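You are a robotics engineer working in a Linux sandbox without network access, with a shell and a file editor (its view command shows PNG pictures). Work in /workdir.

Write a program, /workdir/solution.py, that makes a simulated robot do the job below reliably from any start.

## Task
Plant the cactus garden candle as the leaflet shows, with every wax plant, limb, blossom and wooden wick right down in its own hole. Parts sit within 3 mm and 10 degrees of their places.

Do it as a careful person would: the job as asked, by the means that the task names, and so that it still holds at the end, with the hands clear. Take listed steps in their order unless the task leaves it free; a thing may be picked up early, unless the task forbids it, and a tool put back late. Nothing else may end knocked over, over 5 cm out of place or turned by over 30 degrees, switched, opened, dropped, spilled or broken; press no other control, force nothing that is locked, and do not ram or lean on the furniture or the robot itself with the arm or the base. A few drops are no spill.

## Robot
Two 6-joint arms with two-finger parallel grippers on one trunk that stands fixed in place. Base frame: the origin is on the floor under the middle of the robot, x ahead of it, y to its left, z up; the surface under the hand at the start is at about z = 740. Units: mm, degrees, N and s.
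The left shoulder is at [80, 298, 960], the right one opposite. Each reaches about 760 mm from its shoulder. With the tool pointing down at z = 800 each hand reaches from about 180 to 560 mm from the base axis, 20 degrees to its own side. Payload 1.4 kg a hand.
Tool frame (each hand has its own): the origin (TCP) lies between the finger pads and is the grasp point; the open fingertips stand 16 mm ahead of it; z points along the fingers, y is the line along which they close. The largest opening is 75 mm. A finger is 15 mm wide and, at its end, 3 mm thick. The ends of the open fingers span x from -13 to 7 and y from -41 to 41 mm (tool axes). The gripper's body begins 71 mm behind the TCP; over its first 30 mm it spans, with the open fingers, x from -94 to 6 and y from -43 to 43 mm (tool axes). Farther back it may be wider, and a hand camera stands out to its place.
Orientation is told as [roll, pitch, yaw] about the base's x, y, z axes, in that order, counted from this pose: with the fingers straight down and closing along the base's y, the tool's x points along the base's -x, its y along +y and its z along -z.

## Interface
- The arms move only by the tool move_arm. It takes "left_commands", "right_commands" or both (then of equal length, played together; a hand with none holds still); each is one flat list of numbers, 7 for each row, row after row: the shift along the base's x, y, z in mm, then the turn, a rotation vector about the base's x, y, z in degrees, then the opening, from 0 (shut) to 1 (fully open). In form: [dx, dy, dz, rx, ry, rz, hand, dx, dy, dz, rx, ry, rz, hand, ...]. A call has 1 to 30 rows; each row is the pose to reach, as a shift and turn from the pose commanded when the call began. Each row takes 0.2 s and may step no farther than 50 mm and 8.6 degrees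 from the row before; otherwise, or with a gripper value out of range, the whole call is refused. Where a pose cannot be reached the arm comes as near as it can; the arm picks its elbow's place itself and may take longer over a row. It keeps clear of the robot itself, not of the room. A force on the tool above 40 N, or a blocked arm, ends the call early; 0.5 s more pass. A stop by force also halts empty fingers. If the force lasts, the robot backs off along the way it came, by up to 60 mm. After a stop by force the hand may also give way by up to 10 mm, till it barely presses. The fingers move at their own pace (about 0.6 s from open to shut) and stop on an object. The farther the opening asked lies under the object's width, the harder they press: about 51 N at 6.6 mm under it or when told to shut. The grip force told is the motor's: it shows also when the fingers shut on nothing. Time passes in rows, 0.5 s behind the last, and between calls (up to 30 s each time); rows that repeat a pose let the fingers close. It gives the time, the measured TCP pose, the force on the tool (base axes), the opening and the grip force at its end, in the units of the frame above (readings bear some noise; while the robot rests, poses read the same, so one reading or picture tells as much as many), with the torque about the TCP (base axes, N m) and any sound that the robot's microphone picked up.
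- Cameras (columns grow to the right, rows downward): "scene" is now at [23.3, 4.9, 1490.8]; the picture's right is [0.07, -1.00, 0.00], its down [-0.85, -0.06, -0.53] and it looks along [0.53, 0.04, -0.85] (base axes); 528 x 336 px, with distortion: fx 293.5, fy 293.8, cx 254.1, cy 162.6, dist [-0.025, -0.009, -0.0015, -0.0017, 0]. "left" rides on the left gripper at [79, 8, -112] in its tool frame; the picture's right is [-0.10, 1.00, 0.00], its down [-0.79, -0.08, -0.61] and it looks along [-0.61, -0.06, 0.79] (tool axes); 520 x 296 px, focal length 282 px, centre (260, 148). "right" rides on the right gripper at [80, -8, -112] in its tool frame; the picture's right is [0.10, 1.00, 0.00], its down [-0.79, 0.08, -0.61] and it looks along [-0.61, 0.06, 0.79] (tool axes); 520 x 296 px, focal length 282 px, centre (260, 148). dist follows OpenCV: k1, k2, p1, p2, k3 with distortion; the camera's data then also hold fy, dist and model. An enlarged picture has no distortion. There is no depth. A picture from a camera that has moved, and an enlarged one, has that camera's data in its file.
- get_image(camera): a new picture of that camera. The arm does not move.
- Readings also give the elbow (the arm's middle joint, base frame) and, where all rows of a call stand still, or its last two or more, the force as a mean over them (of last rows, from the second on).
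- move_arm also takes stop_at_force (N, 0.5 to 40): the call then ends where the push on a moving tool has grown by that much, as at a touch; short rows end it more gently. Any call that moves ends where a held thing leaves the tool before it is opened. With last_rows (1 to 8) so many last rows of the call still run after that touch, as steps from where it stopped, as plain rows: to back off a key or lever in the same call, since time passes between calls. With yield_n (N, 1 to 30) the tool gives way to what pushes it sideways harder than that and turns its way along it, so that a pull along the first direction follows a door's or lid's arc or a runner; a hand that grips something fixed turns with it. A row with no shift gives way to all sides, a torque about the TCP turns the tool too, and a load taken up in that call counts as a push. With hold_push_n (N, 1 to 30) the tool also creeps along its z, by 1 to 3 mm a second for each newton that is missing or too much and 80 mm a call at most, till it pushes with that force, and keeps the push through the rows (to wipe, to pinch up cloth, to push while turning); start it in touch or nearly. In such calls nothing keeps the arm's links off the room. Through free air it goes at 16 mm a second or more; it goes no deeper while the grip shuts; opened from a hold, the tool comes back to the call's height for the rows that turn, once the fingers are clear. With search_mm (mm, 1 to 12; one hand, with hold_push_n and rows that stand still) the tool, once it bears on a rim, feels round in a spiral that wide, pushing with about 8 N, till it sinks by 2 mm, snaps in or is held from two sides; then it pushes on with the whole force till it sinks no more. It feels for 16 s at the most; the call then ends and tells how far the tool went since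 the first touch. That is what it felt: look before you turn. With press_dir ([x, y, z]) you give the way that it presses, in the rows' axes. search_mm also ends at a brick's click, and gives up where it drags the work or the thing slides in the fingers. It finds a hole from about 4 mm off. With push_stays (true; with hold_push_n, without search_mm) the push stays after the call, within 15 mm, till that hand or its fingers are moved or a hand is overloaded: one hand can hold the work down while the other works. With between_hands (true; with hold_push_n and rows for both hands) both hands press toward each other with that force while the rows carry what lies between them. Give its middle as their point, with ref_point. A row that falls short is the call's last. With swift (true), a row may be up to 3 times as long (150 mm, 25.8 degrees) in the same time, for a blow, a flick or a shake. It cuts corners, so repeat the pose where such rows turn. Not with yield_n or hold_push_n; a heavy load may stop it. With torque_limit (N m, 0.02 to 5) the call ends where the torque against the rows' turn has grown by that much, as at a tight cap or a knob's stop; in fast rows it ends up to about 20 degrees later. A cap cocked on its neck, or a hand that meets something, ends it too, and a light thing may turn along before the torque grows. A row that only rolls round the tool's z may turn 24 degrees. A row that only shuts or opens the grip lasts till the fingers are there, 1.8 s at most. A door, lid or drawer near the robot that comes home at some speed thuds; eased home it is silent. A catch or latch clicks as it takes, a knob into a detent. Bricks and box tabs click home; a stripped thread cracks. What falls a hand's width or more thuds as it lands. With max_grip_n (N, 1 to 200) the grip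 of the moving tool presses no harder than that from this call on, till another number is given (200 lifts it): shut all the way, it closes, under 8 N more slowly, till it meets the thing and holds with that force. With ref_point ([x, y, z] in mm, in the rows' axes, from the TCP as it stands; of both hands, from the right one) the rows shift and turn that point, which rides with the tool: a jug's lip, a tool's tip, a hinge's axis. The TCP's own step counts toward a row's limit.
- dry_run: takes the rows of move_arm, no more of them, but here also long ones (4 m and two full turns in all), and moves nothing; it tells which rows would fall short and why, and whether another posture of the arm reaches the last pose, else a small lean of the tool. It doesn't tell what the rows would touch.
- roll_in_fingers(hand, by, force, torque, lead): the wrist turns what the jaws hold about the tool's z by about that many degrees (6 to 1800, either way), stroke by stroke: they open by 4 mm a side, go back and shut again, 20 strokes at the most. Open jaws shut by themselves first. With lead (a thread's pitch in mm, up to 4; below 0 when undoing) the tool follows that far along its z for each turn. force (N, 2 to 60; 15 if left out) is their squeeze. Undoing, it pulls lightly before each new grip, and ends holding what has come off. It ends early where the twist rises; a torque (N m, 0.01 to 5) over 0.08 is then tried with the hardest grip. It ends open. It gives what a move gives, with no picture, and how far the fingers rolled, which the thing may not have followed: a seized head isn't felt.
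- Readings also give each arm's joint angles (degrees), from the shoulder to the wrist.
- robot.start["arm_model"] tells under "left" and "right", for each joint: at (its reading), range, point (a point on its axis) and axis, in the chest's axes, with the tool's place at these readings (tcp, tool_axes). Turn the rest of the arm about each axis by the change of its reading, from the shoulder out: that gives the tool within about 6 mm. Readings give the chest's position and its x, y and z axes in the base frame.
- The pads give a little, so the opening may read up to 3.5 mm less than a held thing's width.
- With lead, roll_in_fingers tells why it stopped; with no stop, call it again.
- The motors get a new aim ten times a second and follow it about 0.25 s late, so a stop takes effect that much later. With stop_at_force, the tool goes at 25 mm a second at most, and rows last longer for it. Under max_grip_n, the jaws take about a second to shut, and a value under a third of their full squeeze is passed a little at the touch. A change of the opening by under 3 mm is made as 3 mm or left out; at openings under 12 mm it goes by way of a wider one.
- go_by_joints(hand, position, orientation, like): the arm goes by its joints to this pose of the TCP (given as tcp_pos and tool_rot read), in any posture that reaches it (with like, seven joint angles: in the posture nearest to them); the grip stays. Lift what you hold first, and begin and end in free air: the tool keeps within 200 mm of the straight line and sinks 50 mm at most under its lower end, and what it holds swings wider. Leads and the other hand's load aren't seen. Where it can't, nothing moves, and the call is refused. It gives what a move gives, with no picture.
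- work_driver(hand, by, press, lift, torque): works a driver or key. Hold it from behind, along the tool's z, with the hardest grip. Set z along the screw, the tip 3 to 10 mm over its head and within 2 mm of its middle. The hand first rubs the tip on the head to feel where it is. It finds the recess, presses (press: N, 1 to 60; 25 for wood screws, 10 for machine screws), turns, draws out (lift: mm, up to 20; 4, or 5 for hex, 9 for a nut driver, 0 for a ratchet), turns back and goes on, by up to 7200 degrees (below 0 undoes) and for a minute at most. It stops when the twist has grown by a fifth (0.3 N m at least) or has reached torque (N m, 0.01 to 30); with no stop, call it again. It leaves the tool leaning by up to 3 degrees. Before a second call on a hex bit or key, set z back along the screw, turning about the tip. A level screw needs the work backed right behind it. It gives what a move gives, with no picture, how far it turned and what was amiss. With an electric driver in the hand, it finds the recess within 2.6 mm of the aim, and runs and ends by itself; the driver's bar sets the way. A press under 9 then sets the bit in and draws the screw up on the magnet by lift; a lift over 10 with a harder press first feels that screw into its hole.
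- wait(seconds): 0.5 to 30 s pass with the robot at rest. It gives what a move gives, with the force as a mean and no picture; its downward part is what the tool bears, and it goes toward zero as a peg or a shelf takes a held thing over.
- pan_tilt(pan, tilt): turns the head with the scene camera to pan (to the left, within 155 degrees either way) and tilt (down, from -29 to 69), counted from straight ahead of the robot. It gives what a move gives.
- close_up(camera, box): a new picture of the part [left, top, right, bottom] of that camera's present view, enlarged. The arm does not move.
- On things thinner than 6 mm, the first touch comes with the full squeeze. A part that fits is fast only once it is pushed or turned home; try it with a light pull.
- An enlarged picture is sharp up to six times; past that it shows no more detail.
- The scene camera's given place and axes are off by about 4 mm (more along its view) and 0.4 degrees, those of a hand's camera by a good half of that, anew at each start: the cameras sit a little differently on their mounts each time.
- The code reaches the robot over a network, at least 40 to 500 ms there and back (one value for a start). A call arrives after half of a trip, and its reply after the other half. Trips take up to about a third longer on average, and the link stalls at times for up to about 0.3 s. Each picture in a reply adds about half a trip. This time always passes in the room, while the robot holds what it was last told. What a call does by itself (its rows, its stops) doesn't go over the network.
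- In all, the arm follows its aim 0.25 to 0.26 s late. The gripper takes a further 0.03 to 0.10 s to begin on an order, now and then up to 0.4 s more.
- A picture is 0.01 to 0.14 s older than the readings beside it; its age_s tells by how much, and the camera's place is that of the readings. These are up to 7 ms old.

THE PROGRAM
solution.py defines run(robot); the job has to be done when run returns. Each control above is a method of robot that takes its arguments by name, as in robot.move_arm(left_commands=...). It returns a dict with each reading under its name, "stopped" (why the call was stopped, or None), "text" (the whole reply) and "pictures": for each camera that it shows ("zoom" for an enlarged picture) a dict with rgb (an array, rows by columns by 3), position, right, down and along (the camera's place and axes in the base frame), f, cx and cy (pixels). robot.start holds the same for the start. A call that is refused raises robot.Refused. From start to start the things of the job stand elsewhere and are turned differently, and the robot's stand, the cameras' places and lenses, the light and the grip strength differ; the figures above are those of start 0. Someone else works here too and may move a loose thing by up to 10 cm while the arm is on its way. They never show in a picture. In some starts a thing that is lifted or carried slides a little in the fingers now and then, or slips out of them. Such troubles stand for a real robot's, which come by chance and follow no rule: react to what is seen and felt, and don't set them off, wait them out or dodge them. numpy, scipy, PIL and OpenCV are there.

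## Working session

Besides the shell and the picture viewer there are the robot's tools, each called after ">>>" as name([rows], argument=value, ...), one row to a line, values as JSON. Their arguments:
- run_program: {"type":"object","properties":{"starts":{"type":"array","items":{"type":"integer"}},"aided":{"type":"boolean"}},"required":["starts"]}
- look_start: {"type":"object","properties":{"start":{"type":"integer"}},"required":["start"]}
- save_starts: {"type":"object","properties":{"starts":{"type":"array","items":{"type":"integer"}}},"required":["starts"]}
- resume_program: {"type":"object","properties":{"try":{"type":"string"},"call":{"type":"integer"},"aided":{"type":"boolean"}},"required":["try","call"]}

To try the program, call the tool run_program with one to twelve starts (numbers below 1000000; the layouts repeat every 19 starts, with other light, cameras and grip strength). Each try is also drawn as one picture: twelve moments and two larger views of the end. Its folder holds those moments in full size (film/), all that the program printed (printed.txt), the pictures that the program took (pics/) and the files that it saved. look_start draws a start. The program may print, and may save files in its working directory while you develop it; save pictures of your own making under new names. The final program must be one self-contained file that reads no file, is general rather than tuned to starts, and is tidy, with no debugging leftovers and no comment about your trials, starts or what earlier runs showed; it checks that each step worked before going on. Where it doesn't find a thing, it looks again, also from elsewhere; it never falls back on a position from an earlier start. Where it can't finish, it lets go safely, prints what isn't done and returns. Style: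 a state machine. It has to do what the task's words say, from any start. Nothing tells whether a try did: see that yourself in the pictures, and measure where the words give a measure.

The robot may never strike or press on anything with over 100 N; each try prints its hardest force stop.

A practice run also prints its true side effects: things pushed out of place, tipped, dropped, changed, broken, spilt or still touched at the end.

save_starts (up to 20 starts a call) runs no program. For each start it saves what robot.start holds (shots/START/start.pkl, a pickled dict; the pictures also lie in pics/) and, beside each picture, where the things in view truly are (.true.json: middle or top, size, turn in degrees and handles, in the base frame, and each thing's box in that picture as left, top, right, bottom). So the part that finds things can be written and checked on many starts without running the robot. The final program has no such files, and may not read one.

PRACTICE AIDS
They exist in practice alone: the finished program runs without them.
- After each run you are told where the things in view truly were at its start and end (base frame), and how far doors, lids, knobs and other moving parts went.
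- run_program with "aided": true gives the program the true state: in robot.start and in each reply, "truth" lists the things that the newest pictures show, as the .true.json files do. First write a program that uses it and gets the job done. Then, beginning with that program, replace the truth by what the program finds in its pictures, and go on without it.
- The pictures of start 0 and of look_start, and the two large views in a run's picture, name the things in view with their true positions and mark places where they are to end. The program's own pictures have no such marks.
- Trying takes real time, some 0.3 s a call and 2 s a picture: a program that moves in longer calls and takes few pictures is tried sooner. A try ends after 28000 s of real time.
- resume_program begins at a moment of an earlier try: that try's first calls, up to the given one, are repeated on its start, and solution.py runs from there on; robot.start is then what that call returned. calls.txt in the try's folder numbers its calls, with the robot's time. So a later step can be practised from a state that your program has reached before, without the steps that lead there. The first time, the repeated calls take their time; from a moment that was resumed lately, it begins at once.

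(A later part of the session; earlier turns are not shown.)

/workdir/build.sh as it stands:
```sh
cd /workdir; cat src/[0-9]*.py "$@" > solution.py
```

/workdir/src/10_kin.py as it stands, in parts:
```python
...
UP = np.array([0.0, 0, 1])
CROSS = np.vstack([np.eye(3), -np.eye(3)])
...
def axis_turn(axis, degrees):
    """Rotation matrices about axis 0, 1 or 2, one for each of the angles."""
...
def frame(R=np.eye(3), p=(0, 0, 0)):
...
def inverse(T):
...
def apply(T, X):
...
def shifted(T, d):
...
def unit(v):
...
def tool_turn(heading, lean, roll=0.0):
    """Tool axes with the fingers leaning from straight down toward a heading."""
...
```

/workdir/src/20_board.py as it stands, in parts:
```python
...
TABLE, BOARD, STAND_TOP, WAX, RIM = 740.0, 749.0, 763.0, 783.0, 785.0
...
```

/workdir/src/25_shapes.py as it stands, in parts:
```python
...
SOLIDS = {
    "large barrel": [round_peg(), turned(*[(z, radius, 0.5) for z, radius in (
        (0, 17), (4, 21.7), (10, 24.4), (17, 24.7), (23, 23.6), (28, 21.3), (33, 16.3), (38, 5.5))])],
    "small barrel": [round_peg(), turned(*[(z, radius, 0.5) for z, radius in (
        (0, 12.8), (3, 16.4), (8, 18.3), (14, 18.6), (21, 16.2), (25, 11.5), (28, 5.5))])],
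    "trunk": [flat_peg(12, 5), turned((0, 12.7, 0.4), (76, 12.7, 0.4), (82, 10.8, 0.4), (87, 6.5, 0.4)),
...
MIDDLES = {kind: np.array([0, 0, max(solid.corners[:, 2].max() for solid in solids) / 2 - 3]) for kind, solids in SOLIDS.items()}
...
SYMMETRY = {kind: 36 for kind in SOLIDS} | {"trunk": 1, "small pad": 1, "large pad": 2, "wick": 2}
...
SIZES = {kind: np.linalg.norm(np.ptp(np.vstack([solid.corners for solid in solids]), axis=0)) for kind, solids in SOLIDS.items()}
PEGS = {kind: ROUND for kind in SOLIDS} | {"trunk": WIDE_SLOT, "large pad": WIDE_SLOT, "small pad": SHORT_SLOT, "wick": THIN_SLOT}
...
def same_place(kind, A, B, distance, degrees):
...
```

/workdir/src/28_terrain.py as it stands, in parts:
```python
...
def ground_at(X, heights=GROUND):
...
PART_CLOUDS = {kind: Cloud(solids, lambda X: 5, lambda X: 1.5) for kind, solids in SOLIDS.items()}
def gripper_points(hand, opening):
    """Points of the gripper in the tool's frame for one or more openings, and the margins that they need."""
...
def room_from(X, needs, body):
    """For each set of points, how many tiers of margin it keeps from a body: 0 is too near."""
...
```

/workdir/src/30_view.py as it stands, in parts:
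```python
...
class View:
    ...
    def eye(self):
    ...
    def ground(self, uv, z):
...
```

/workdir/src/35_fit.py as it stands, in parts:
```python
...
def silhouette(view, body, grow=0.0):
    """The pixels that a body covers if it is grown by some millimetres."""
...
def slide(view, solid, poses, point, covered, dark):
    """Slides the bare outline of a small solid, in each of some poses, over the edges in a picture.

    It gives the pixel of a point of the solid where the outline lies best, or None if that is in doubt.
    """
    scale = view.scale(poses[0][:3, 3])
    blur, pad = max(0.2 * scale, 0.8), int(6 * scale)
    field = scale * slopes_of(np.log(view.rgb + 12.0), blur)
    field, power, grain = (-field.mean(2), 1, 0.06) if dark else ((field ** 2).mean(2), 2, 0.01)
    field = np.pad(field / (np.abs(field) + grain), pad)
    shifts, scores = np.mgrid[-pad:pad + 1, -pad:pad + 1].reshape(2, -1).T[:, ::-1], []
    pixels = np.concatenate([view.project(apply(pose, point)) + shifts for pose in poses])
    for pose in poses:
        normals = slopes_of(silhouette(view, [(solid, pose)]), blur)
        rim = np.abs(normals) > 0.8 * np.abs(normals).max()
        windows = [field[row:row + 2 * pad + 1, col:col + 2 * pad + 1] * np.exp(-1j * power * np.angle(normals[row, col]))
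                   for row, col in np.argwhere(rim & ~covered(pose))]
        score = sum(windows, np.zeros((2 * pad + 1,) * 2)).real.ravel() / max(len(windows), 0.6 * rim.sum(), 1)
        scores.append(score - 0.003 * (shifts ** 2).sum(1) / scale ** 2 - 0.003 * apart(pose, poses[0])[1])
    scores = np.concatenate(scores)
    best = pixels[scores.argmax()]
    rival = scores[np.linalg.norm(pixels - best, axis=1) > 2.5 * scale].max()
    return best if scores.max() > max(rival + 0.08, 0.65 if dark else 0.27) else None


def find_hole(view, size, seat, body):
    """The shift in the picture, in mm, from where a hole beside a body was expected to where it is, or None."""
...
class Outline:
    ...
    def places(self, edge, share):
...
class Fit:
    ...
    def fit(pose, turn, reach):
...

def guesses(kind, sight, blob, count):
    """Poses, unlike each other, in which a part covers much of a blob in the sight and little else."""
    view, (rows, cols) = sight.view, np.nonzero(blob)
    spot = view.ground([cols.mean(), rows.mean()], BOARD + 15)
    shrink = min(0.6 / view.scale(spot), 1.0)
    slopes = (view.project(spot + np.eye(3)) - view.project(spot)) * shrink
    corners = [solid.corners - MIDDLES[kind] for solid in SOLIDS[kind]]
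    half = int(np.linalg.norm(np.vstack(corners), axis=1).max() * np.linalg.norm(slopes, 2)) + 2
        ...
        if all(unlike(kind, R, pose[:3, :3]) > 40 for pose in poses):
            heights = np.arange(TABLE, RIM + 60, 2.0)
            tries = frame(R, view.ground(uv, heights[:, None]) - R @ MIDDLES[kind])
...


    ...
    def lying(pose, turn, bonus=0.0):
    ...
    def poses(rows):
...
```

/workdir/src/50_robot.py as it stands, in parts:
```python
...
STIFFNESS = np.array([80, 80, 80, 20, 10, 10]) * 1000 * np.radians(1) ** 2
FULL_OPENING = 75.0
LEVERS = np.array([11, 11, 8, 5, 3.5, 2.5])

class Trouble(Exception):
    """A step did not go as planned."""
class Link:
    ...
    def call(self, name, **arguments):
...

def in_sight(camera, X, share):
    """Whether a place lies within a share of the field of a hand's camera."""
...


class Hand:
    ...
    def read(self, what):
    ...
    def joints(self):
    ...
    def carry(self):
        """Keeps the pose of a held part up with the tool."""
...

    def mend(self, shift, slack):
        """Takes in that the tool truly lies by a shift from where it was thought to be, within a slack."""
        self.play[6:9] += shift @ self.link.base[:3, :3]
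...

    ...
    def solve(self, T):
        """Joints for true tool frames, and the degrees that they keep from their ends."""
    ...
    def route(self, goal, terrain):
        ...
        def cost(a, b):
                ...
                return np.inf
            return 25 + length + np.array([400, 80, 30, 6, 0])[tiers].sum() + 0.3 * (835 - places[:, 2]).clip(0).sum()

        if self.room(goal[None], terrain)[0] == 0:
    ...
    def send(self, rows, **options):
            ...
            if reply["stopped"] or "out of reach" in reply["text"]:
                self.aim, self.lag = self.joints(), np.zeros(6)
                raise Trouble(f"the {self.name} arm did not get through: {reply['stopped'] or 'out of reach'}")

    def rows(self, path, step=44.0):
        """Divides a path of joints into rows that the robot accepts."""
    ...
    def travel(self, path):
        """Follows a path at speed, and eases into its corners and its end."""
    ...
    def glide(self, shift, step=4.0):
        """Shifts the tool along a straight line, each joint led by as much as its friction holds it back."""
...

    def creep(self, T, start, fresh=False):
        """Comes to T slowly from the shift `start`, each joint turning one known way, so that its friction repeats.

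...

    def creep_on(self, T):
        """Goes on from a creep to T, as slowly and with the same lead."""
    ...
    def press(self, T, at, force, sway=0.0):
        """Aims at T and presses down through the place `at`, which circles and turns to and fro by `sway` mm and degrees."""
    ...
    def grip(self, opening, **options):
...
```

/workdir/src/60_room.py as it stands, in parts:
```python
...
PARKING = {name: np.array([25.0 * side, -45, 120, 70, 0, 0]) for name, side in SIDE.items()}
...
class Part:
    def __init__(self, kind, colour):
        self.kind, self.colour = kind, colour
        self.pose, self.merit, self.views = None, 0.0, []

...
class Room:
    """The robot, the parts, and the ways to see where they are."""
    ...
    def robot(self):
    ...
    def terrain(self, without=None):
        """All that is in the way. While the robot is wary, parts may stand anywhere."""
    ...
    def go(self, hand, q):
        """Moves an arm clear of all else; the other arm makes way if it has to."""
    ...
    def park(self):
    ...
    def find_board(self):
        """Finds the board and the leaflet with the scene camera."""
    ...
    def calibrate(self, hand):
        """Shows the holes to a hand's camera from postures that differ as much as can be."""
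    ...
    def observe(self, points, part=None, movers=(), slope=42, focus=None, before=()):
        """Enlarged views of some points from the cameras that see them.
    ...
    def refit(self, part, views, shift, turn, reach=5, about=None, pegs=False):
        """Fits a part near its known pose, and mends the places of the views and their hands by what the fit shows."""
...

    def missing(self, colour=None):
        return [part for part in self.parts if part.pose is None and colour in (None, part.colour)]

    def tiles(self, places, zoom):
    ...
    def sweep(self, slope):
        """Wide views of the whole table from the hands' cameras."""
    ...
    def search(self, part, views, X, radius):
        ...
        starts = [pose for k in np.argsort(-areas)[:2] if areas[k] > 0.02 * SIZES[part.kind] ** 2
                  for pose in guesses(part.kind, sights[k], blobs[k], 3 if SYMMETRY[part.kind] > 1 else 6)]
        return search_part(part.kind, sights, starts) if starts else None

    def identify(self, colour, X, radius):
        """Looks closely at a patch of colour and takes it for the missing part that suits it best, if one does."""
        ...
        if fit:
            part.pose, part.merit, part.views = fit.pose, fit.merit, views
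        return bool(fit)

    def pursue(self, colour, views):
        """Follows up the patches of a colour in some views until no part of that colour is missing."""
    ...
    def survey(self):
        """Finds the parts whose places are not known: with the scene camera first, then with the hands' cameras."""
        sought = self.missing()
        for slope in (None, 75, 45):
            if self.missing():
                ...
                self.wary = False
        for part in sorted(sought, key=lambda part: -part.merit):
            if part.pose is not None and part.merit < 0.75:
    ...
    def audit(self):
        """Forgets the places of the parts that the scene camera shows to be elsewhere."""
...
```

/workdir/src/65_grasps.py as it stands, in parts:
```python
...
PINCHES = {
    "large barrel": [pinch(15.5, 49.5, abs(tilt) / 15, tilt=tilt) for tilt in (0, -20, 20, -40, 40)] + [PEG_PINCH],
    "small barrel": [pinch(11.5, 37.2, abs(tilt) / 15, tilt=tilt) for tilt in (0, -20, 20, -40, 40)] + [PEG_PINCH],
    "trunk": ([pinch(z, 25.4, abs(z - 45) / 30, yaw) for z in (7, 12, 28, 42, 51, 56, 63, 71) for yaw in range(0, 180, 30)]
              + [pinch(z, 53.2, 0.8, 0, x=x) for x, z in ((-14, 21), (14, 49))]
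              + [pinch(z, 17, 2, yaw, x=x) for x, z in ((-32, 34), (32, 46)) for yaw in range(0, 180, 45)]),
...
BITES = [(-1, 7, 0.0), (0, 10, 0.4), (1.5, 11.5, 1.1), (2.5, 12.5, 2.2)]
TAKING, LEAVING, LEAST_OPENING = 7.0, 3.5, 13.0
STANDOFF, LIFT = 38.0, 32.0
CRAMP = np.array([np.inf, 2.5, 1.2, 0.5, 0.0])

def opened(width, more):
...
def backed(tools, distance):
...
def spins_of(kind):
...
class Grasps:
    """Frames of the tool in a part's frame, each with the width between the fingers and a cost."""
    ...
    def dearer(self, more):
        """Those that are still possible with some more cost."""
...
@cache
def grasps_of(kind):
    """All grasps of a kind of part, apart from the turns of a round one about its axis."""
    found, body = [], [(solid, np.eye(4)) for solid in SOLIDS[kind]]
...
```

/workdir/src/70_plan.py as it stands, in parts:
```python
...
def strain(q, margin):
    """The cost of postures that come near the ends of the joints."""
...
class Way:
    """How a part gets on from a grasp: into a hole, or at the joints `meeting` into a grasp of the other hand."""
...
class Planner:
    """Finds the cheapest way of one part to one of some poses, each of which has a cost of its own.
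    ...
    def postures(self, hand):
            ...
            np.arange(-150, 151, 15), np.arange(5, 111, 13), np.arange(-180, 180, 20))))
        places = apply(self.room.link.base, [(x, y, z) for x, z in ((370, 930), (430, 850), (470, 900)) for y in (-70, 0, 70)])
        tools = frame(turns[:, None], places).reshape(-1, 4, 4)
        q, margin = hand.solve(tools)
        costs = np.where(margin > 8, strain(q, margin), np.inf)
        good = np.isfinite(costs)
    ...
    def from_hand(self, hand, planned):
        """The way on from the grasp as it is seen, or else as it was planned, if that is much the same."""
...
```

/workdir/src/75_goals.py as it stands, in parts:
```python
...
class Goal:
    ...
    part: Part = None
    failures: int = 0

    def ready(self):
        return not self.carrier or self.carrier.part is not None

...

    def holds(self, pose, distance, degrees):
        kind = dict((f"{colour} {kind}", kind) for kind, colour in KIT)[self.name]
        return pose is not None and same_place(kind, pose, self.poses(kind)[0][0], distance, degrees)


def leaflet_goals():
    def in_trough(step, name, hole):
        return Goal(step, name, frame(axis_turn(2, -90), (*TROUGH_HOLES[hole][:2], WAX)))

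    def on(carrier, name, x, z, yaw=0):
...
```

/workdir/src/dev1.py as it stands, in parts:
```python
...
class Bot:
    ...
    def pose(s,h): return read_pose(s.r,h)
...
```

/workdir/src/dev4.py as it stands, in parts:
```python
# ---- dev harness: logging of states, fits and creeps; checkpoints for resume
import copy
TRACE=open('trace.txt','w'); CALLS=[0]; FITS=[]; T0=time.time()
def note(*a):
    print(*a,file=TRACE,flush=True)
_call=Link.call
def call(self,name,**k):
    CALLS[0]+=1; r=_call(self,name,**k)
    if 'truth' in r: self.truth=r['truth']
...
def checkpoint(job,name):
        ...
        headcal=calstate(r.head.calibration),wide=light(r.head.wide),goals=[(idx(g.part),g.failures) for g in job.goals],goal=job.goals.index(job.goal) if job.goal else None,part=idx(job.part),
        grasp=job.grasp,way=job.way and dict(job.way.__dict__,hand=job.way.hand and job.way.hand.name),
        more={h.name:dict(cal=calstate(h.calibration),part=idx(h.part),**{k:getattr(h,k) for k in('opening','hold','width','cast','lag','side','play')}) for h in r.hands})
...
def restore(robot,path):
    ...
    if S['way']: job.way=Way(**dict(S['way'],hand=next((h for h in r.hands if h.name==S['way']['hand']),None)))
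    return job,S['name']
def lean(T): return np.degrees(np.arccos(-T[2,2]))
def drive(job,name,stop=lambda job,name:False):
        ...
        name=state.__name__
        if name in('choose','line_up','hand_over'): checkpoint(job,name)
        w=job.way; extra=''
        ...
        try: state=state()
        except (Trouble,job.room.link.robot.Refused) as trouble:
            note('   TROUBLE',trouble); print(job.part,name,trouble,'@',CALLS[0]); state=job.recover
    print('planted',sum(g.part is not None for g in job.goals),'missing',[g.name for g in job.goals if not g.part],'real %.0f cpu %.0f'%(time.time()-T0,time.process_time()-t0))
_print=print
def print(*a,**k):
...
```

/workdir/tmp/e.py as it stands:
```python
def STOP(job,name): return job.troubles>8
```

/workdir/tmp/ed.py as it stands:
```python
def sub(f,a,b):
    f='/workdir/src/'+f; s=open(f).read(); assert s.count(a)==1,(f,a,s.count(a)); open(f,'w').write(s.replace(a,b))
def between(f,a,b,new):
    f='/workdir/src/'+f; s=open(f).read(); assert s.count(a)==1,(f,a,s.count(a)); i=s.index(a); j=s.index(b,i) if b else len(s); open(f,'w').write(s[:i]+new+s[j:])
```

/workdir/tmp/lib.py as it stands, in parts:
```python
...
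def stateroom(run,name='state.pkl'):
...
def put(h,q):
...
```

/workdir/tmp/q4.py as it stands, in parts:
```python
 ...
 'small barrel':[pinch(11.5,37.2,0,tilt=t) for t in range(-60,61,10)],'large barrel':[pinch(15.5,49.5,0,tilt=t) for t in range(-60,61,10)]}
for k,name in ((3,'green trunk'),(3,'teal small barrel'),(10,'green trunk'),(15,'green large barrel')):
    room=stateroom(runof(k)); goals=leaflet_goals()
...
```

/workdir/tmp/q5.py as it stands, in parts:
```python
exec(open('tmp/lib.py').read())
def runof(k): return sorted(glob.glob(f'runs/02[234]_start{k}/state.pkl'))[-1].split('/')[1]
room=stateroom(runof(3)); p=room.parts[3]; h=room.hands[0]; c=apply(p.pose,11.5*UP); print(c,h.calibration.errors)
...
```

```bash
cd /workdir && cp -r src tmp/src_ctx7 && cat > src/80_job.py <<'EOF'


GRIP_FORCE = 20.0
ATTEMPTS, PATIENCE = 9, 60


def peg_length(part):
    return -SOLIDS[part.kind][0].corners[:, 2].min()


class Job:
    """The state machine. Each state is a method that gives the next one.

    A part goes pick, check_hold, plan_on, (hand_over,) line_up, insert, release; set_down ends a hold that
    leads nowhere. take_stock and choose come between the parts, and recover follows on every Trouble.
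    """

    def __init__(self, robot):
        self.room, self.goals = Room(robot), leaflet_goals()
        self.goal, self.part, self.way, self.grasp = None, None, None, None
        self.ready, self.inspected = False, False
        self.plans, self.misses, self.troubles = 0, 0, 0

    def run(self):
        state = self.get_ready
        while state and self.troubles < PATIENCE + 4:
            try:
                state = state()
            except (Trouble, self.room.link.robot.Refused, ValueError, cv2.error) as trouble:
                print(f"{self.part or 'Getting ready'}: {trouble}")
                self.troubles += 1 if self.ready else PATIENCE // 4
                state = self.recover
        for goal in self.goals:
            if not goal.part:
                print(f"Not done: the {goal.name} is not planted.")

    # -- states
    def get_ready(self):
        for hand in self.room.hands:
            hand.grip(FULL_OPENING)
            hand.travel([PARKING[hand.name]])
        self.room.find_board()
        for hand in self.room.hands:
            self.room.calibrate(hand)
            self.room.go(hand, PARKING[hand.name])
        self.ready = True
        return self.take_stock

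    def take_stock(self):
        self.room.park()
        self.room.audit()
        self.room.survey()
        for goal in self.goals:
            if goal.part and not goal.holds(goal.part.pose, 6, 20):
                goal.part = None
            if not goal.part:
                goal.part = next((part for part in self.candidates(goal) if goal.holds(part.pose, 2, 7)), None)
        return self.choose

    def choose(self):
        waiting = [goal for goal in self.goals if not goal.part and goal.ready() and goal.failures < ATTEMPTS]
        if self.troubles >= PATIENCE or self.inspected and not waiting:
            return None
        if not waiting:
            return self.inspect
        self.goal = min(waiting, key=lambda goal: (goal.step, goal.failures // 3))
        for plan in (Planner.from_rest, Planner.rescue):
            ways = [(plan(self.planner(part)), part) for part in self.candidates(self.goal)]
            self.way, self.part = min(ways, key=lambda entry: entry[0].cost, default=(Way(), None))
            if self.way.hand:
                return self.pick
        self.goal.failures += 3
        for part in self.candidates(self.goal):
            part.doubtful = True
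        return self.take_stock

    def pick(self):
        self.plans, self.misses, self.inspected = 0, 0, False
        self.seize(self.way.hand, self.way.grasp, self.way.width)
        self.way.hand.withdraw(self.room.terrain())
        return self.check_hold

    def check_hold(self):
        hand = self.holder()
        if not any(self.refit_held(self.room.observe(self.part.points(), self.part, movers), shift, turn)
                   for movers, shift, turn in (([], 3, 7), ([hand.other], 5, 20))):
            raise Trouble("it is not seen in the fingers")
        return self.plan_on

    def plan_on(self):
        self.plans += 1
        self.way = self.planner(self.part).from_hand(self.holder(), self.grasp) if self.plans < 8 else Way()
        if not self.way.hand:
            self.goal.failures += 1
            return self.set_down
        return self.hand_over if self.way.target is None else self.line_up

    def hand_over(self):
        giver = self.holder()
        self.room.go(giver, self.way.meeting)
        self.seize(giver.other, self.way.next_grasp, self.way.next_width)
        self.let_go(giver)
        return self.check_hold

    def line_up(self):
        hand, planned = self.holder(), self.holder().hold
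        self.room.go(hand, hand.solve(self.tool_over(LIFT))[0])
        hand.creep(self.tool_over(peg_length(self.part) + 9), 6 * UP, fresh=True)
        views = []
        for _ in range(4):
            views += self.look_at_seat([hand.other], views)
            self.find_seat(views)
            if sum(view.hand is hand.other and view.slack < 1 for view in views) > 1:
                break
        if not self.refit_held(views, 3, 7, pegs=True):
            raise Trouble("it is not seen over its hole")
        if same_place(self.part.kind, hand.hold, planned, 6, 8):
            return self.insert
        hand.withdraw(self.room.terrain())
        return self.plan_on

    def insert(self):
        hand, seat = self.holder(), self.way.target
        for _ in range(3):
            if np.linalg.norm(hand.creep(self.tool_over(peg_length(self.part) + 4), 6 * UP)[:2]) < 0.9:
                break
        hand.creep_on(self.tool_over(0))
        for force, sway in ((1.5, 0), (2.5, 3), (4, 4.5), (5, 6)):
            hand.press(self.tool_over(0), seat[:3, 3], force, sway)
            if self.part.pose[2, 3] < seat[2, 3] + 1.5:
                break
        hand.press(self.tool_over(max(self.part.pose[2, 3] - seat[2, 3], 0)), seat[:3, 3], 0.5)
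        seen = any(self.refit_held(self.look_at_seat(movers), 2, 5) for movers in ([], [hand.other]))
        if not seen or self.part.pose[2, 3] > seat[2, 3] + 4 or not same_place(self.part.kind, self.part.pose, seat, 7, 15):
            raise Trouble("it has not gone into its hole")
        return self.release

    def release(self):
        self.let_go(self.holder())
        if not self.room.sits(self.part, self.way.target):
            raise Trouble("it is not seen to sit in its hole")
        if self.goal.holds(self.part.pose, 3, 10):
            self.goal.part = self.part
            print(f"{self.part}: planted")
        else:
            self.goal.failures += 0.5
        return self.take_stock

    def set_down(self):
        hand = self.holder()
        self.way = self.planner(self.part).laying(hand)
        self.room.go(hand, hand.solve(self.tool_over(LIFT))[0])
        hand.creep(self.tool_over(6), 6 * UP, fresh=True)
        hand.creep_on(self.tool_over(-1))
        self.let_go(hand)
        self.part.doubtful = True
        return self.take_stock

    def inspect(self):
        self.inspected = True
        self.room.observe(np.array([0, 0, WAX + 20]) + CROSS * [50, 110, 20], None, self.room.hands, 30)
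        for goal in self.goals:
            if goal.part and not self.room.sits(goal.part, goal.part.pose):
                goal.part, goal.failures = None, goal.failures + 1
        return self.take_stock

    def recover(self):
        if not self.ready:
            return self.get_ready if self.troubles < PATIENCE else None
        if self.goal:
            self.goal.failures += 1
        self.misses += 1
        self.room.link.call("wait", seconds=1.0)
        for hand in self.room.hands:
            if hand.part and (hand.other.part or hand.read("finger_gap") < hand.width / 2 - 1.5):
                hand.lose()
        for hand in sorted(self.room.hands, key=lambda hand: hand.part is not None):
            if hand.room(hand.joints()[None], self.room.terrain())[0] < 2:
                hand.withdraw(self.room.terrain()) if hand.part else self.let_go(hand)
        if not self.holder():
            return self.take_stock
        return self.check_hold if self.misses < 3 and self.troubles < PATIENCE else self.set_down

    # -- what the states share
    def holder(self):
        return next((hand for hand in self.room.hands if hand.part), None)

    def candidates(self, goal):
        return [part for part in self.room.lying() if str(part) == goal.name and all(other.part is not part for other in self.goals)]

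    def planner(self, part):
        return Planner(self.room, part, self.goal.poses(part.kind), int(self.goal.failures))

    def tool_over(self, height):
        return shifted(self.way.target, height * UP) @ inverse(self.holder().hold)

    def look_at_seat(self, movers, before=()):
        points = np.vstack([self.part.points(), apply(self.way.target, np.repeat(CROSS * [25, 25, 0], 4, axis=0))])
        peg = apply(self.part.pose, [(0, 0, -depth) for depth in (3, 5, 7, 9)])
        mouth = apply(self.way.target, 4 * CROSS[[0, 1, 3, 4]] + UP)
        return self.room.observe(points, self.part, movers, 18, np.vstack([peg, mouth]), before)

    def find_seat(self, views):
        """Mends the views by the hole, or the views and the seat by the part that it is on."""
        X = self.way.target[:3, 3]
        if not self.goal.carrier or not self.goal.holds(self.way.target, 3, 10):
            for view in views:
                if view.slack > 0.7:
                    miss = find_hole(view, PEGS[self.part.kind], self.way.target, self.part.body())
                    if miss is not None:
                        view.mend(miss, 0.4)
        else:
            carrier = self.goal.carrier.part
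            before = carrier.pose
            if not self.room.refit(carrier, views, 0.3, np.array([1, 1, 2]), about=frame(p=before[:3, 3])):
                raise Trouble(f"the {carrier} is not seen")
            self.way.target = shifted(self.way.target, apply(carrier.pose @ inverse(before), X) - X)

    def refit_held(self, views, shift, turn, pegs=False):
        hand = self.holder()
        about = frame(hand.tool()[:3, :3], apply(hand.tool(), [0, 0, 8]))
        slack = min([view.slack for view in views if view.hand is hand], default=2.0)
        return self.room.refit(self.part, views, np.array([shift, slack + 0.5, shift]), np.array([0.6, 1, 0.6]) * turn,
                               2 * shift, about, pegs)

    def seize(self, hand, grasp, width):
        """Closes a hand on the part, unless that is not seen where it was thought to be."""
        room, part, before = self.room, self.part, self.part.pose
        hand.grip(opened(width, TAKING))
        room.go(hand, hand.solve(backed(part.pose @ grasp, STANDOFF))[0])
        tool = part.pose @ grasp
        start = -10 * tool[:3, 2]
        hand.creep(backed(tool, STANDOFF - 10), start, fresh=True)
        views = room.observe(part.points(), part)
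        found = self.refit_held(views, 2, 5) if hand.other.part else room.refit(part, views, np.array([1.5, 1.5, 0.8]), 4)
        if not found or not same_place(part.kind, part.pose, before, 7, 12):
            hand.glide(start)
            part.doubtful = not hand.other.part
            raise Trouble("it is not seen before the fingers")
        tool = frame(tool[:3, :3], (part.pose @ grasp)[:3, 3])
        for _ in range(3):
            if np.linalg.norm(hand.creep(tool, start)) < 1.5:
                break
        hand.grip(0, max_grip_n=GRIP_FORCE)
        hand.width = width
        if not 0.6 * width - 2 < hand.read("finger_gap") < width + 5:
            self.let_go(hand)
            part.doubtful = not hand.other.part
            raise Trouble("the fingers have not closed on it")
        self.grasp = inverse(part.pose) @ tool
        hand.part, hand.hold = part, inverse(self.grasp)
        hand.carry()

    def let_go(self, hand):
        """Opens a hand as far as there is room, and draws it back along its fingers."""
        openings = np.maximum(opened(hand.width, np.array([LEAVING, 5.5, 8, 11, 15])), hand.opening)
        clear = hand.room(np.array([hand.joints()] * len(openings)), self.room.terrain(), 0, openings) > 0
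        hand.part = None
        hand.grip(openings[max(np.argmin(np.append(clear, False)) - 1, 0)])
        hand.glide(-STANDOFF * hand.tool()[:3, 2])


def run(robot):
    Job(robot).run()
EOF
python3 - <<'EOF'
exec(open('/workdir/tmp/ed.py').read())
# goals
between('75_goals.py','    def holds(self','\n\ndef leaflet_goals','''    def holds(self, pose, distance, degrees):
        kind = self.name.split(" ", 1)[1]
        return pose is not None and self.ready() and same_place(kind, pose, self.poses(kind)[0][0], distance, degrees)
''')
sub('75_goals.py','return not self.carrier or self.carrier.part is not None','return not self.carrier or self.carrier.part is not None and self.carrier.part.pose is not None')
sub('75_goals.py','12.0)','25.0)')
sub('75_goals.py','failures: int = 0','failures: float = 0')
# robot
sub('50_robot.py','''    def mend(self, shift, slack):
        """Takes in that the tool''','''    def lose(self):
        """Takes in that the fingers no longer hold their part."""
        if self.part and not self.other.part:
            self.part.pose = None
        self.part = None

    def mend(self, shift, slack):
        """Takes in that the tool''')
sub('50_robot.py','''                self.aim, self.lag = self.joints(), np.zeros(6)
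''','''                self.aim, self.lag = self.joints(), np.zeros(6)
                if "left the tool" in reply["text"]:
                    self.lose()
''')
sub('50_robot.py','''            return 25 + length + np.array([400, 80, 30, 6, 0])[tiers].sum() + 0.3 * (835 - places[:, 2]).clip(0).sum()
''','''            risks = 0.3 * (835 - places[:, 2]).clip(0) + (0.3 * fall_risk(places) if self.part else 0)
            return 25 + length + (np.array([400, 80, 30, 6, 0])[tiers] + risks).sum()
''')
sub('50_robot.py','''def in_sight(camera''','''def fall_risk(X):
    """Grows with the height of places, and as they near the table's front edge."""
    return (-170 - X[..., 0]).clip(0) + 0.3 * (X[..., 2] - 880).clip(0)


def in_sight(camera''')
sub('50_robot.py','''    def creep(self, T, start''','''    def withdraw(self, terrain):
        """Takes a load out of a cramped place: straight up, or if that way is not clear, back along the fingers."""
        tool = self.tool()
        ways = np.array([LIFT * UP, 8 * UP - STANDOFF * tool[:3, 2]])
        self.glide(ways[(self.room(self.solve(shifted(np.array([tool] * 2), ways))[0], terrain) > 0).argmax()])

    def creep(self, T, start''')
sub('65_grasps.py','STANDOFF, LIFT = 38.0, 32.0\n','')
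sub('50_robot.py','FULL_OPENING = 75.0\n','FULL_OPENING, STANDOFF, LIFT = 75.0, 38.0, 32.0\n')
# fit
sub('35_fit.py','''    field = np.pad(field / (np.abs(field) + grain), pad)''','''    field = np.pad(field / (np.abs(field) + grain) * ~silhouette(view, view.robot, 1), pad)''')
sub('35_fit.py','def guesses(kind, sight, blob, count):\n    """Poses, unlike each other, in which a part covers much of a blob in the sight and little else."""',
 'def guesses(kind, sight, blob, least, count):\n    """Poses, unlike each other and above a least height, in which a part covers much of a blob and little else."""')
sub('35_fit.py','heights = np.arange(TABLE, RIM + 60, 2.0)','heights = max(least, TABLE) + np.arange(0, 100, 2.0)')
sub('60_room.py','blobs[k], 3 if','blobs[k], X[2] - 30, 3 if')
# room
sub('60_room.py','self.pose, self.merit, self.views = None, 0.0, []','self.pose, self.merit, self.views, self.doubtful = None, 0.0, [], False')
between('60_room.py','        sought = self.missing()\n','        for part in sorted(sought','''        for part in [part for part in self.lying() if part.doubtful]:
            X, part.pose, self.wary = part.middle(), None, True
            self.identify(part.colour, X, SIZES[part.kind] / 2)
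        sought = self.missing()
        for slope in (None, 75, 45):
            if self.missing():
                self.park()
                self.wary = True
                views = self.sweep(slope) if slope else self.tiles([(x, y) for x in (-150, 110) for y in (465, 155, -155, -465)], 3.6)
                for colour in ("green", "teal", "lime", "purple", "red", "blue", "pink", "yellow", "orange", "white", "brown"):
                    self.pursue(colour, views)
        self.wary = False
''')
sub('60_room.py','part.pose, part.merit, part.views = fit.pose, fit.merit, views','part.pose, part.merit, part.views, part.doubtful = fit.pose, fit.merit, views, False')
sub('60_room.py','''    def missing(self, colour=None):''','''    def sits(self, part, seat):
        """Whether a part is seen to sit in a seat. If not, its place is in doubt."""
        for movers in ([], self.hands):
            part.pose = seat
            seen = self.refit(part, self.observe(part.points(), part, movers, 30), np.array([0.4, 0.4, 2]), 2, 4, frame(p=seat[:3, 3]))
            part.pose, part.doubtful = seat, not (seen and same_place(part.kind, part.pose, seat, 2.5, 8))
            if not part.doubtful:
                break
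        return not part.doubtful

    def missing(self, colour=None):''')
# grasps
between('65_grasps.py','@cache\ndef grasps_of',None,'''def fitting(kind, grasps):
    """The grasps in which the gripper keeps clear of the part itself, also on its way in."""
    clear, body = np.ones(len(grasps), bool), [(solid, np.eye(4)) for solid in SOLIDS[kind]]
    for more, distance in ((3, 0), (TAKING, 8), (TAKING, 16), (TAKING, 26)):
        for rows in np.array_split(np.flatnonzero(clear), len(clear) // 500 + 1):
            points, _ = gripper_points("left", grasps.widths[rows] + more)
            clear[rows] = room_from(apply(backed(grasps.tools[rows], distance), points), 0, body) > 0
    return grasps.dearer(np.where(clear, 0, np.inf))


@cache
def grasps_of(kind):
    """All usual grasps of a kind of part, apart from the turns of a round one about its axis."""
    found = []
    for middle, line, width, flaw in PINCHES[kind]:
        for y in (line,) if SYMMETRY[kind] == 36 else (line, -line):
            z = unit(y * y[2] - UP)
            turns = np.column_stack([np.cross(y, z), y, z]) @ axis_turn(1, np.arange(0, 360, 7.5))
            found += [(frame(R, middle - R @ [x, 0, depth]), width, flaw + risk)
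                      for R in turns for x, depth, risk in BITES[:2 if SIZES[kind] > 70 else None]]
    return fitting(kind, Grasps(*zip(*found)))


def odd_grasps(kind, chance):
    """Grasps that are strewn about the pinches, askew and nearer to the fingers' ends."""
    count = 100000 // len(spins_of(kind))
    middles, lines, widths, flaws = (np.array(values)[chance.integers(len(PINCHES[kind]), size=count)]
                                     for values in map(np.array, zip(*PINCHES[kind])))
    return middles
''')
EOF
grep -n "dearer" src/*.py | head -20
```

```text
src/65_grasps.py:54:    def dearer(self, more):
src/65_grasps.py:67:    return grasps.dearer(np.where(clear, 0, np.inf))
src/70_plan.py:35:        self.grasps = grasps.dearer(3.0 * failures * np.random.default_rng(failures).random(len(grasps)) ** 0.5)
src/70_plan.py:67:        return Grasps(inverse(pose) @ spun @ grasps.tools, grasps.widths, grasps.costs).dearer(costs)
src/70_plan.py:70:        return self.grasps.dearer(self.placing(hand, self.grasps, targets)[0])
src/70_plan.py:187:        return self.best({hand: grasps.dearer(0)})
```

```bash
cd /workdir && python3 - <<'EOF'
exec(open('/workdir/tmp/ed.py').read())
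between('65_grasps.py','def odd_grasps',None,'''def odd_grasps(kind, pose, chance, count=60000):
    """Grasps at random near the pinches of a part at a pose: askew, off their middles, and out to the fingers' ends."""
    k = chance.integers(len(PINCHES[kind]), size=count)
    middles, lines, widths, flaws = (np.array(values)[k] for values in zip(*PINCHES[kind]))
    heading, lean, roll, depth, off = chance.uniform((-90, 0, -130, 7, -3), (90, 75, 130, 14.5, 3), (count, 5)).T
    R = pose[:3, :3].T @ tool_turn(heading, lean, roll)
    cos = np.abs(np.einsum("ni,sij,nj->ns", R[..., 1], spins_of(kind)[:, :3, :3], lines, optimize=True)).max(1)
    skew = np.degrees(np.arccos(cos.clip(0, 1)))
    tools = frame(R, middles + np.outer(off, UP) - R[..., 0] * (depth[:, None] / 2 - 4.5) - R[..., 2] * depth[:, None])
    return Grasps(tools, widths, flaws).dearer(np.where(skew < 25, skew / 8 + np.abs(off) / 2 + (depth / 3.5 - 2) ** 2, np.inf))
''')
sub('70_plan.py','''        self.grasps = grasps.dearer(3.0 * failures * np.random.default_rng(failures).random(len(grasps)) ** 0.5)''',
'''        self.chance = np.random.default_rng(failures)
        self.grasps = grasps.dearer(min(1.5 * failures, 6) * self.chance.random(len(grasps)) ** 0.5)''')
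sub('70_plan.py','''        places = apply(self.room.link.base, [(x, y, z) for x, z in ((370, 930), (430, 850), (470, 900)) for y in (-70, 0, 70)])''',
'''        places = apply(self.room.link.base, [(x, y, z) for x, z in ((370, 910), (430, 850), (470, 900)) for y in (-70, 0, 70)])''')
sub('70_plan.py','''costs = np.where(margin > 8, strain(q, margin), np.inf)''','''costs = np.where(margin > 8, strain(q, margin) + fall_risk(tools[:, :3, 3]) / 25, np.inf)''')
sub('70_plan.py','''        return self.best({hand: grasps.dearer(0)})
''','''        return self.best({hand: grasps.dearer(0)})

    def rescue(self):
        """A way just to take a part that has no usual way, if need be with the fingers brushing the ground."""
        pose, best = self.part.pose, Way()
        for hand in 8 * self.room.hands:
            grasps = odd_grasps(self.part.kind, pose, self.chance)
            grasps = grasps.dearer(strain(*hand.solve(pose @ grasps.tools)))
            for distance, give in ((0, 4), (0, 2), (0, 0), (14, 2), (STANDOFF, 0)):
                q, margin = hand.solve(shifted(backed(pose @ grasps.tools, distance), give * UP))
                tiers = np.concatenate([hand.room(q[rows], self.terrain, 0, opened(grasps.widths[rows], TAKING), [])
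                                        for rows in np.array_split(np.arange(len(q)), len(q) // 1000 + 1)])
                cramp = CRAMP[tiers].clip(0, np.inf if distance or give == 4 else 4)
                grasps = grasps.dearer(np.where(margin > 0, cramp * (0.3 if distance else 1), np.inf))
            grasps = fitting(self.part.kind, grasps)
            if grasps.costs.min(initial=np.inf) < best.cost:
                k = grasps.costs.argmin()
                best = Way(grasps.costs[k], hand, grasps.tools[k], grasps.widths[k])
        return best

    def laying(self, hand):
        """The way to lay a held part down on a free spot in front of the trough, as low as it will lie."""
        R = tool_turn(*(grid.ravel() for grid in np.meshgrid(np.arange(-60, 61, 15), np.arange(0, 81, 10), np.arange(-110, 111, 20))))
        load = apply(hand.hold, PART_CLOUDS[self.part.kind].points) @ R.transpose(0, 2, 1)
        middles, gap = R @ apply(hand.hold, MIDDLES[self.part.kind]), opened(hand.width, LEAVING)
        lowest = np.minimum(load[..., 2].min(1), (R[:, 2] @ gripper_points(hand.name, gap)[0].T).min(1) - 4)
        heights = middles[:, 2] - lowest
        ways = []
        for spot in [(x, y, BOARD) for x in (-150, -115) for y in range(-150, 151, 50)]:
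            tools = frame(R, spot - np.c_[middles[:, :2], lowest])
            crowded = ground_at(spot + 15 * np.mgrid[-3:4, -3:4, :1].reshape(3, -1).T, self.terrain.heights) > BOARD
            costs = strain(*hand.solve(tools)) + heights / 3 + crowded.sum() + (lowest < load[..., 2].min(1) - 3) * 3
            best = np.argsort(costs)[:60]
            for way in (6 * UP, LIFT * UP, -STANDOFF * R[best, :, 2]):
                q, margin = hand.solve(shifted(tools[best], way))
                costs[best] += 0.3 * strain(q, margin) + CRAMP[hand.room(q, self.terrain, 0, gap, [])]
            k = best[costs[best].argmin()]
            ways.append(Way(costs[k], hand, target=tools[k] @ hand.hold))
        return min(ways, key=lambda way: way.cost)
''')
EOF
cat > tmp/q6.py <<'EOF'
exec(open('tmp/lib.py').read())
def runof(k): return sorted(glob.glob(f'runs/02[234]_start{k}/state.pkl'))[-1].split('/')[1]
def lean(T): return np.degrees(np.arccos(-T[2,2]))
for k,name in ((3,'green trunk'),(3,'teal small barrel'),(10,'green trunk'),(15,'green large barrel')):
    room=stateroom(runof(k)); goals=leaflet_goals()
    for g in goals:
        p=next(p for p in room.parts if str(p)==g.name and all(x.part is not p for x in goals))
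        if g.name==name: break
        p.pose=g.place; g.part=p
    t=time.process_time(); P=Planner(room,p,g.poses(p.kind),0); w=P.rescue(); print(k,name,'%.1f [%.0fs]'%(w.cost,time.process_time()-t))
    if not w.hand: continue
    h=w.hand; T=p.pose@w.grasp; q,m=h.solve(T); pts=apply(T,gripper_points(h.name,opened(w.width,TAKING))[0])
    print('  lean %.0f tilt %.0f w %.0f margin %.1f low %.1f'%(lean(T),np.degrees(np.arcsin(T[2,1])),w.width,m,(pts[:,2]-ground_at(pts)).min()),q.round(),'tips in part',apply(w.grasp,[0,0,16.]),'middle in tool',apply(inverse(w.grasp),[0,0,11.5]))
    h.part=p; h.hold=inverse(w.grasp); h.width=w.width; h.opening=w.width; put(h,q)
    ways=np.array([LIFT*UP,8*UP-STANDOFF*T[:3,2]]); print('  exits',h.room(h.solve(shifted(np.array([T]*2),ways))[0],room.terrain()))
    t=time.process_time(); P=Planner(room,p,g.poses(p.kind),0); w2=P.from_hand(h,w.grasp); print('  on',w2.cost,w2.target is not None,'[%.0fs]'%(time.process_time()-t))
    t=time.process_time(); w3=P.laying(h); print('  lay',w3.cost,w3.target[:3,3],w3.target[:3,2],'[%.1fs]'%(time.process_time()-t))
EOF
export OMP_NUM_THREADS=1; python3 tmp/q6.py
```

```text
3 green trunk 5.0 [4s]
  lean 32 tilt -6 w 53 margin 51.6 low 2.4 [  5.  57.  70.  36. -27.  42.] tips in part [11.63 -6.86 50.9 ] middle in tool [ 29.25 -17.15  -8.19]
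  exits [4 4]
  on 8.686878850562083 False [0s]
  lay 5.222406024590476 [-184.73  -29.42  761.49] [ 0.86 -0.51  0.08] [0.2s]
3 teal small barrel 16.9 [2s]
  lean 66 tilt 45 w 37 margin 9.0 low -2.9 [  3.  90.  30.  -3. -23.  60.] tips in part [ 2.55 -3.48 14.68] middle in tool [ 3.48 -0.93 12.03]
  exits [3 4]
  on 12.779225654632343 False [2s]
  lay 5.520785322074443 [-156.23  -48.9   756.56] [ 0.57 -0.1   0.82] [0.2s]
10 green trunk 7.0 [1s]
  lean 44 tilt -43 w 17 margin 23.6 low 5.4 [ 10.  76.  42.  29. -34. -38.] tips in part [-30.17  -1.32  33.08] middle in tool [-20.2  -18.91  40.74]
  exits [4 4]
  on 5.284350612295836 False [0s]
  lay 5.54327957242779 [-114.51   69.09  769.72] [-0.88 -0.47 -0.1 ] [0.2s]
15 green large barrel 7.9 [3s]
  lean 44 tilt -42 w 50 margin 16.4 low 2.1 [ -10.   81.   37.   17.   -2. -102.] tips in part [ 2.1  -0.71 12.04] middle in tool [ 0.49 -2.04 15.11]
  exits [2 0]
  on 6.064737256458374 False [2s]
  lay 7.397950235619729 [-157.24  -98.66  756.99] [ 0.45 -0.08  0.89] [0.2s]
```

```bash
cd /workdir && export OMP_NUM_THREADS=1 && python3 - <<'EOF'
exec(open('/workdir/tmp/ed.py').read())
sub('dev4.py',"grasp=job.grasp,way=","flags={k:getattr(job,k) for k in('ready','inspected','plans','misses')},doubt=[p.doubtful for p in r.parts],grasp=job.grasp,way=")
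sub('dev4.py',"    return job,S['name']","    job.ready=True; job.__dict__.update(S.get('flags',{}))\n    for p,d in zip(r.parts,S.get('doubt',[])): p.doubtful=d\n    return job,S['name']")
sub('dev4.py',"if name in('choose','line_up','hand_over')","if name in('choose','line_up','hand_over','take_stock','inspect','set_down')")
between('dev4.py',"        except (Trouble,job.room","    print('planted'",'''        except Exception as trouble:
            if not isinstance(trouble,(Trouble,job.room.link.robot.Refused)):
                import traceback; note(traceback.format_exc()); print('BUG',traceback.format_exc()[-400:]); job.troubles+=3
            note('   TROUBLE',trouble); print(job.part,name,str(trouble)[:90],'@',CALLS[0]); state=job.recover; job.troubles+=1 if job.ready else 15
''')
sub('dev4.py',"'real %.0f cpu %.0f'%(time.time()-T0,time.process_time()-t0))","'real %.0f cpu %.0f mem %d'%(time.time()-T0,time.process_time()-t0,__import__('resource').getrusage(0).ru_maxrss/1000))")
sub('dev4.py',"import copy\n","import copy\n_identify=Room.identify\ndef identify(self,colour,X,radius):\n    before=set(self.missing()); ok=_identify(self,colour,X,radius); new=before-set(self.missing())\n    note('   identify',colour,X.round(),[(str(p),p.pose[:3,3].round(1),p.pose[:3,2].round(2),round(p.merit,2)) for p in new]); return ok\nRoom.identify=identify\n")
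EOF
echo "def STOP(job,name): return job.troubles>14" > tmp/e.py; sh build.sh src/dev3.py src/dev4.py tmp/e.py; python3 -m pyflakes solution.py 2>/dev/null | head; /usr/bin/time -v python3 tmp/p1.py . 13 2>&1 | egrep "^13|Maximum res|Elapsed"
```

```text
(no output)
```

```bash
cd /workdir && export OMP_NUM_THREADS=1 && echo "    import resource; print('mem',resource.getrusage(0).ru_maxrss/1000)" >> tmp/p1.py && time python3 tmp/p1.py . 13 18 2>&1 | tail -5; nproc; free -m
```

```text
13 -562 trunk: 9.6 L46/w53 PASS w25>60 [3s]; large pad: 10.4 R16/w14 PASS w14 PASS w48>22 [3s]
/workdir/tmp/p1.py:3: RuntimeWarning: invalid value encountered in arccos
  def lean(T): return np.degrees(np.arccos(-T[2,2]))
18 -564 large pad: 10.4 R23/w14 PASS w14 PASS w48>22 [3s]
mem 364.268
1
               total        used        free      shared  buff/cache   available
Mem:            3984         360        3546          13         310        3624
Swap:              0           0           0
real	0m20.919s
user	0m19.662s
sys	0m1.067s
```

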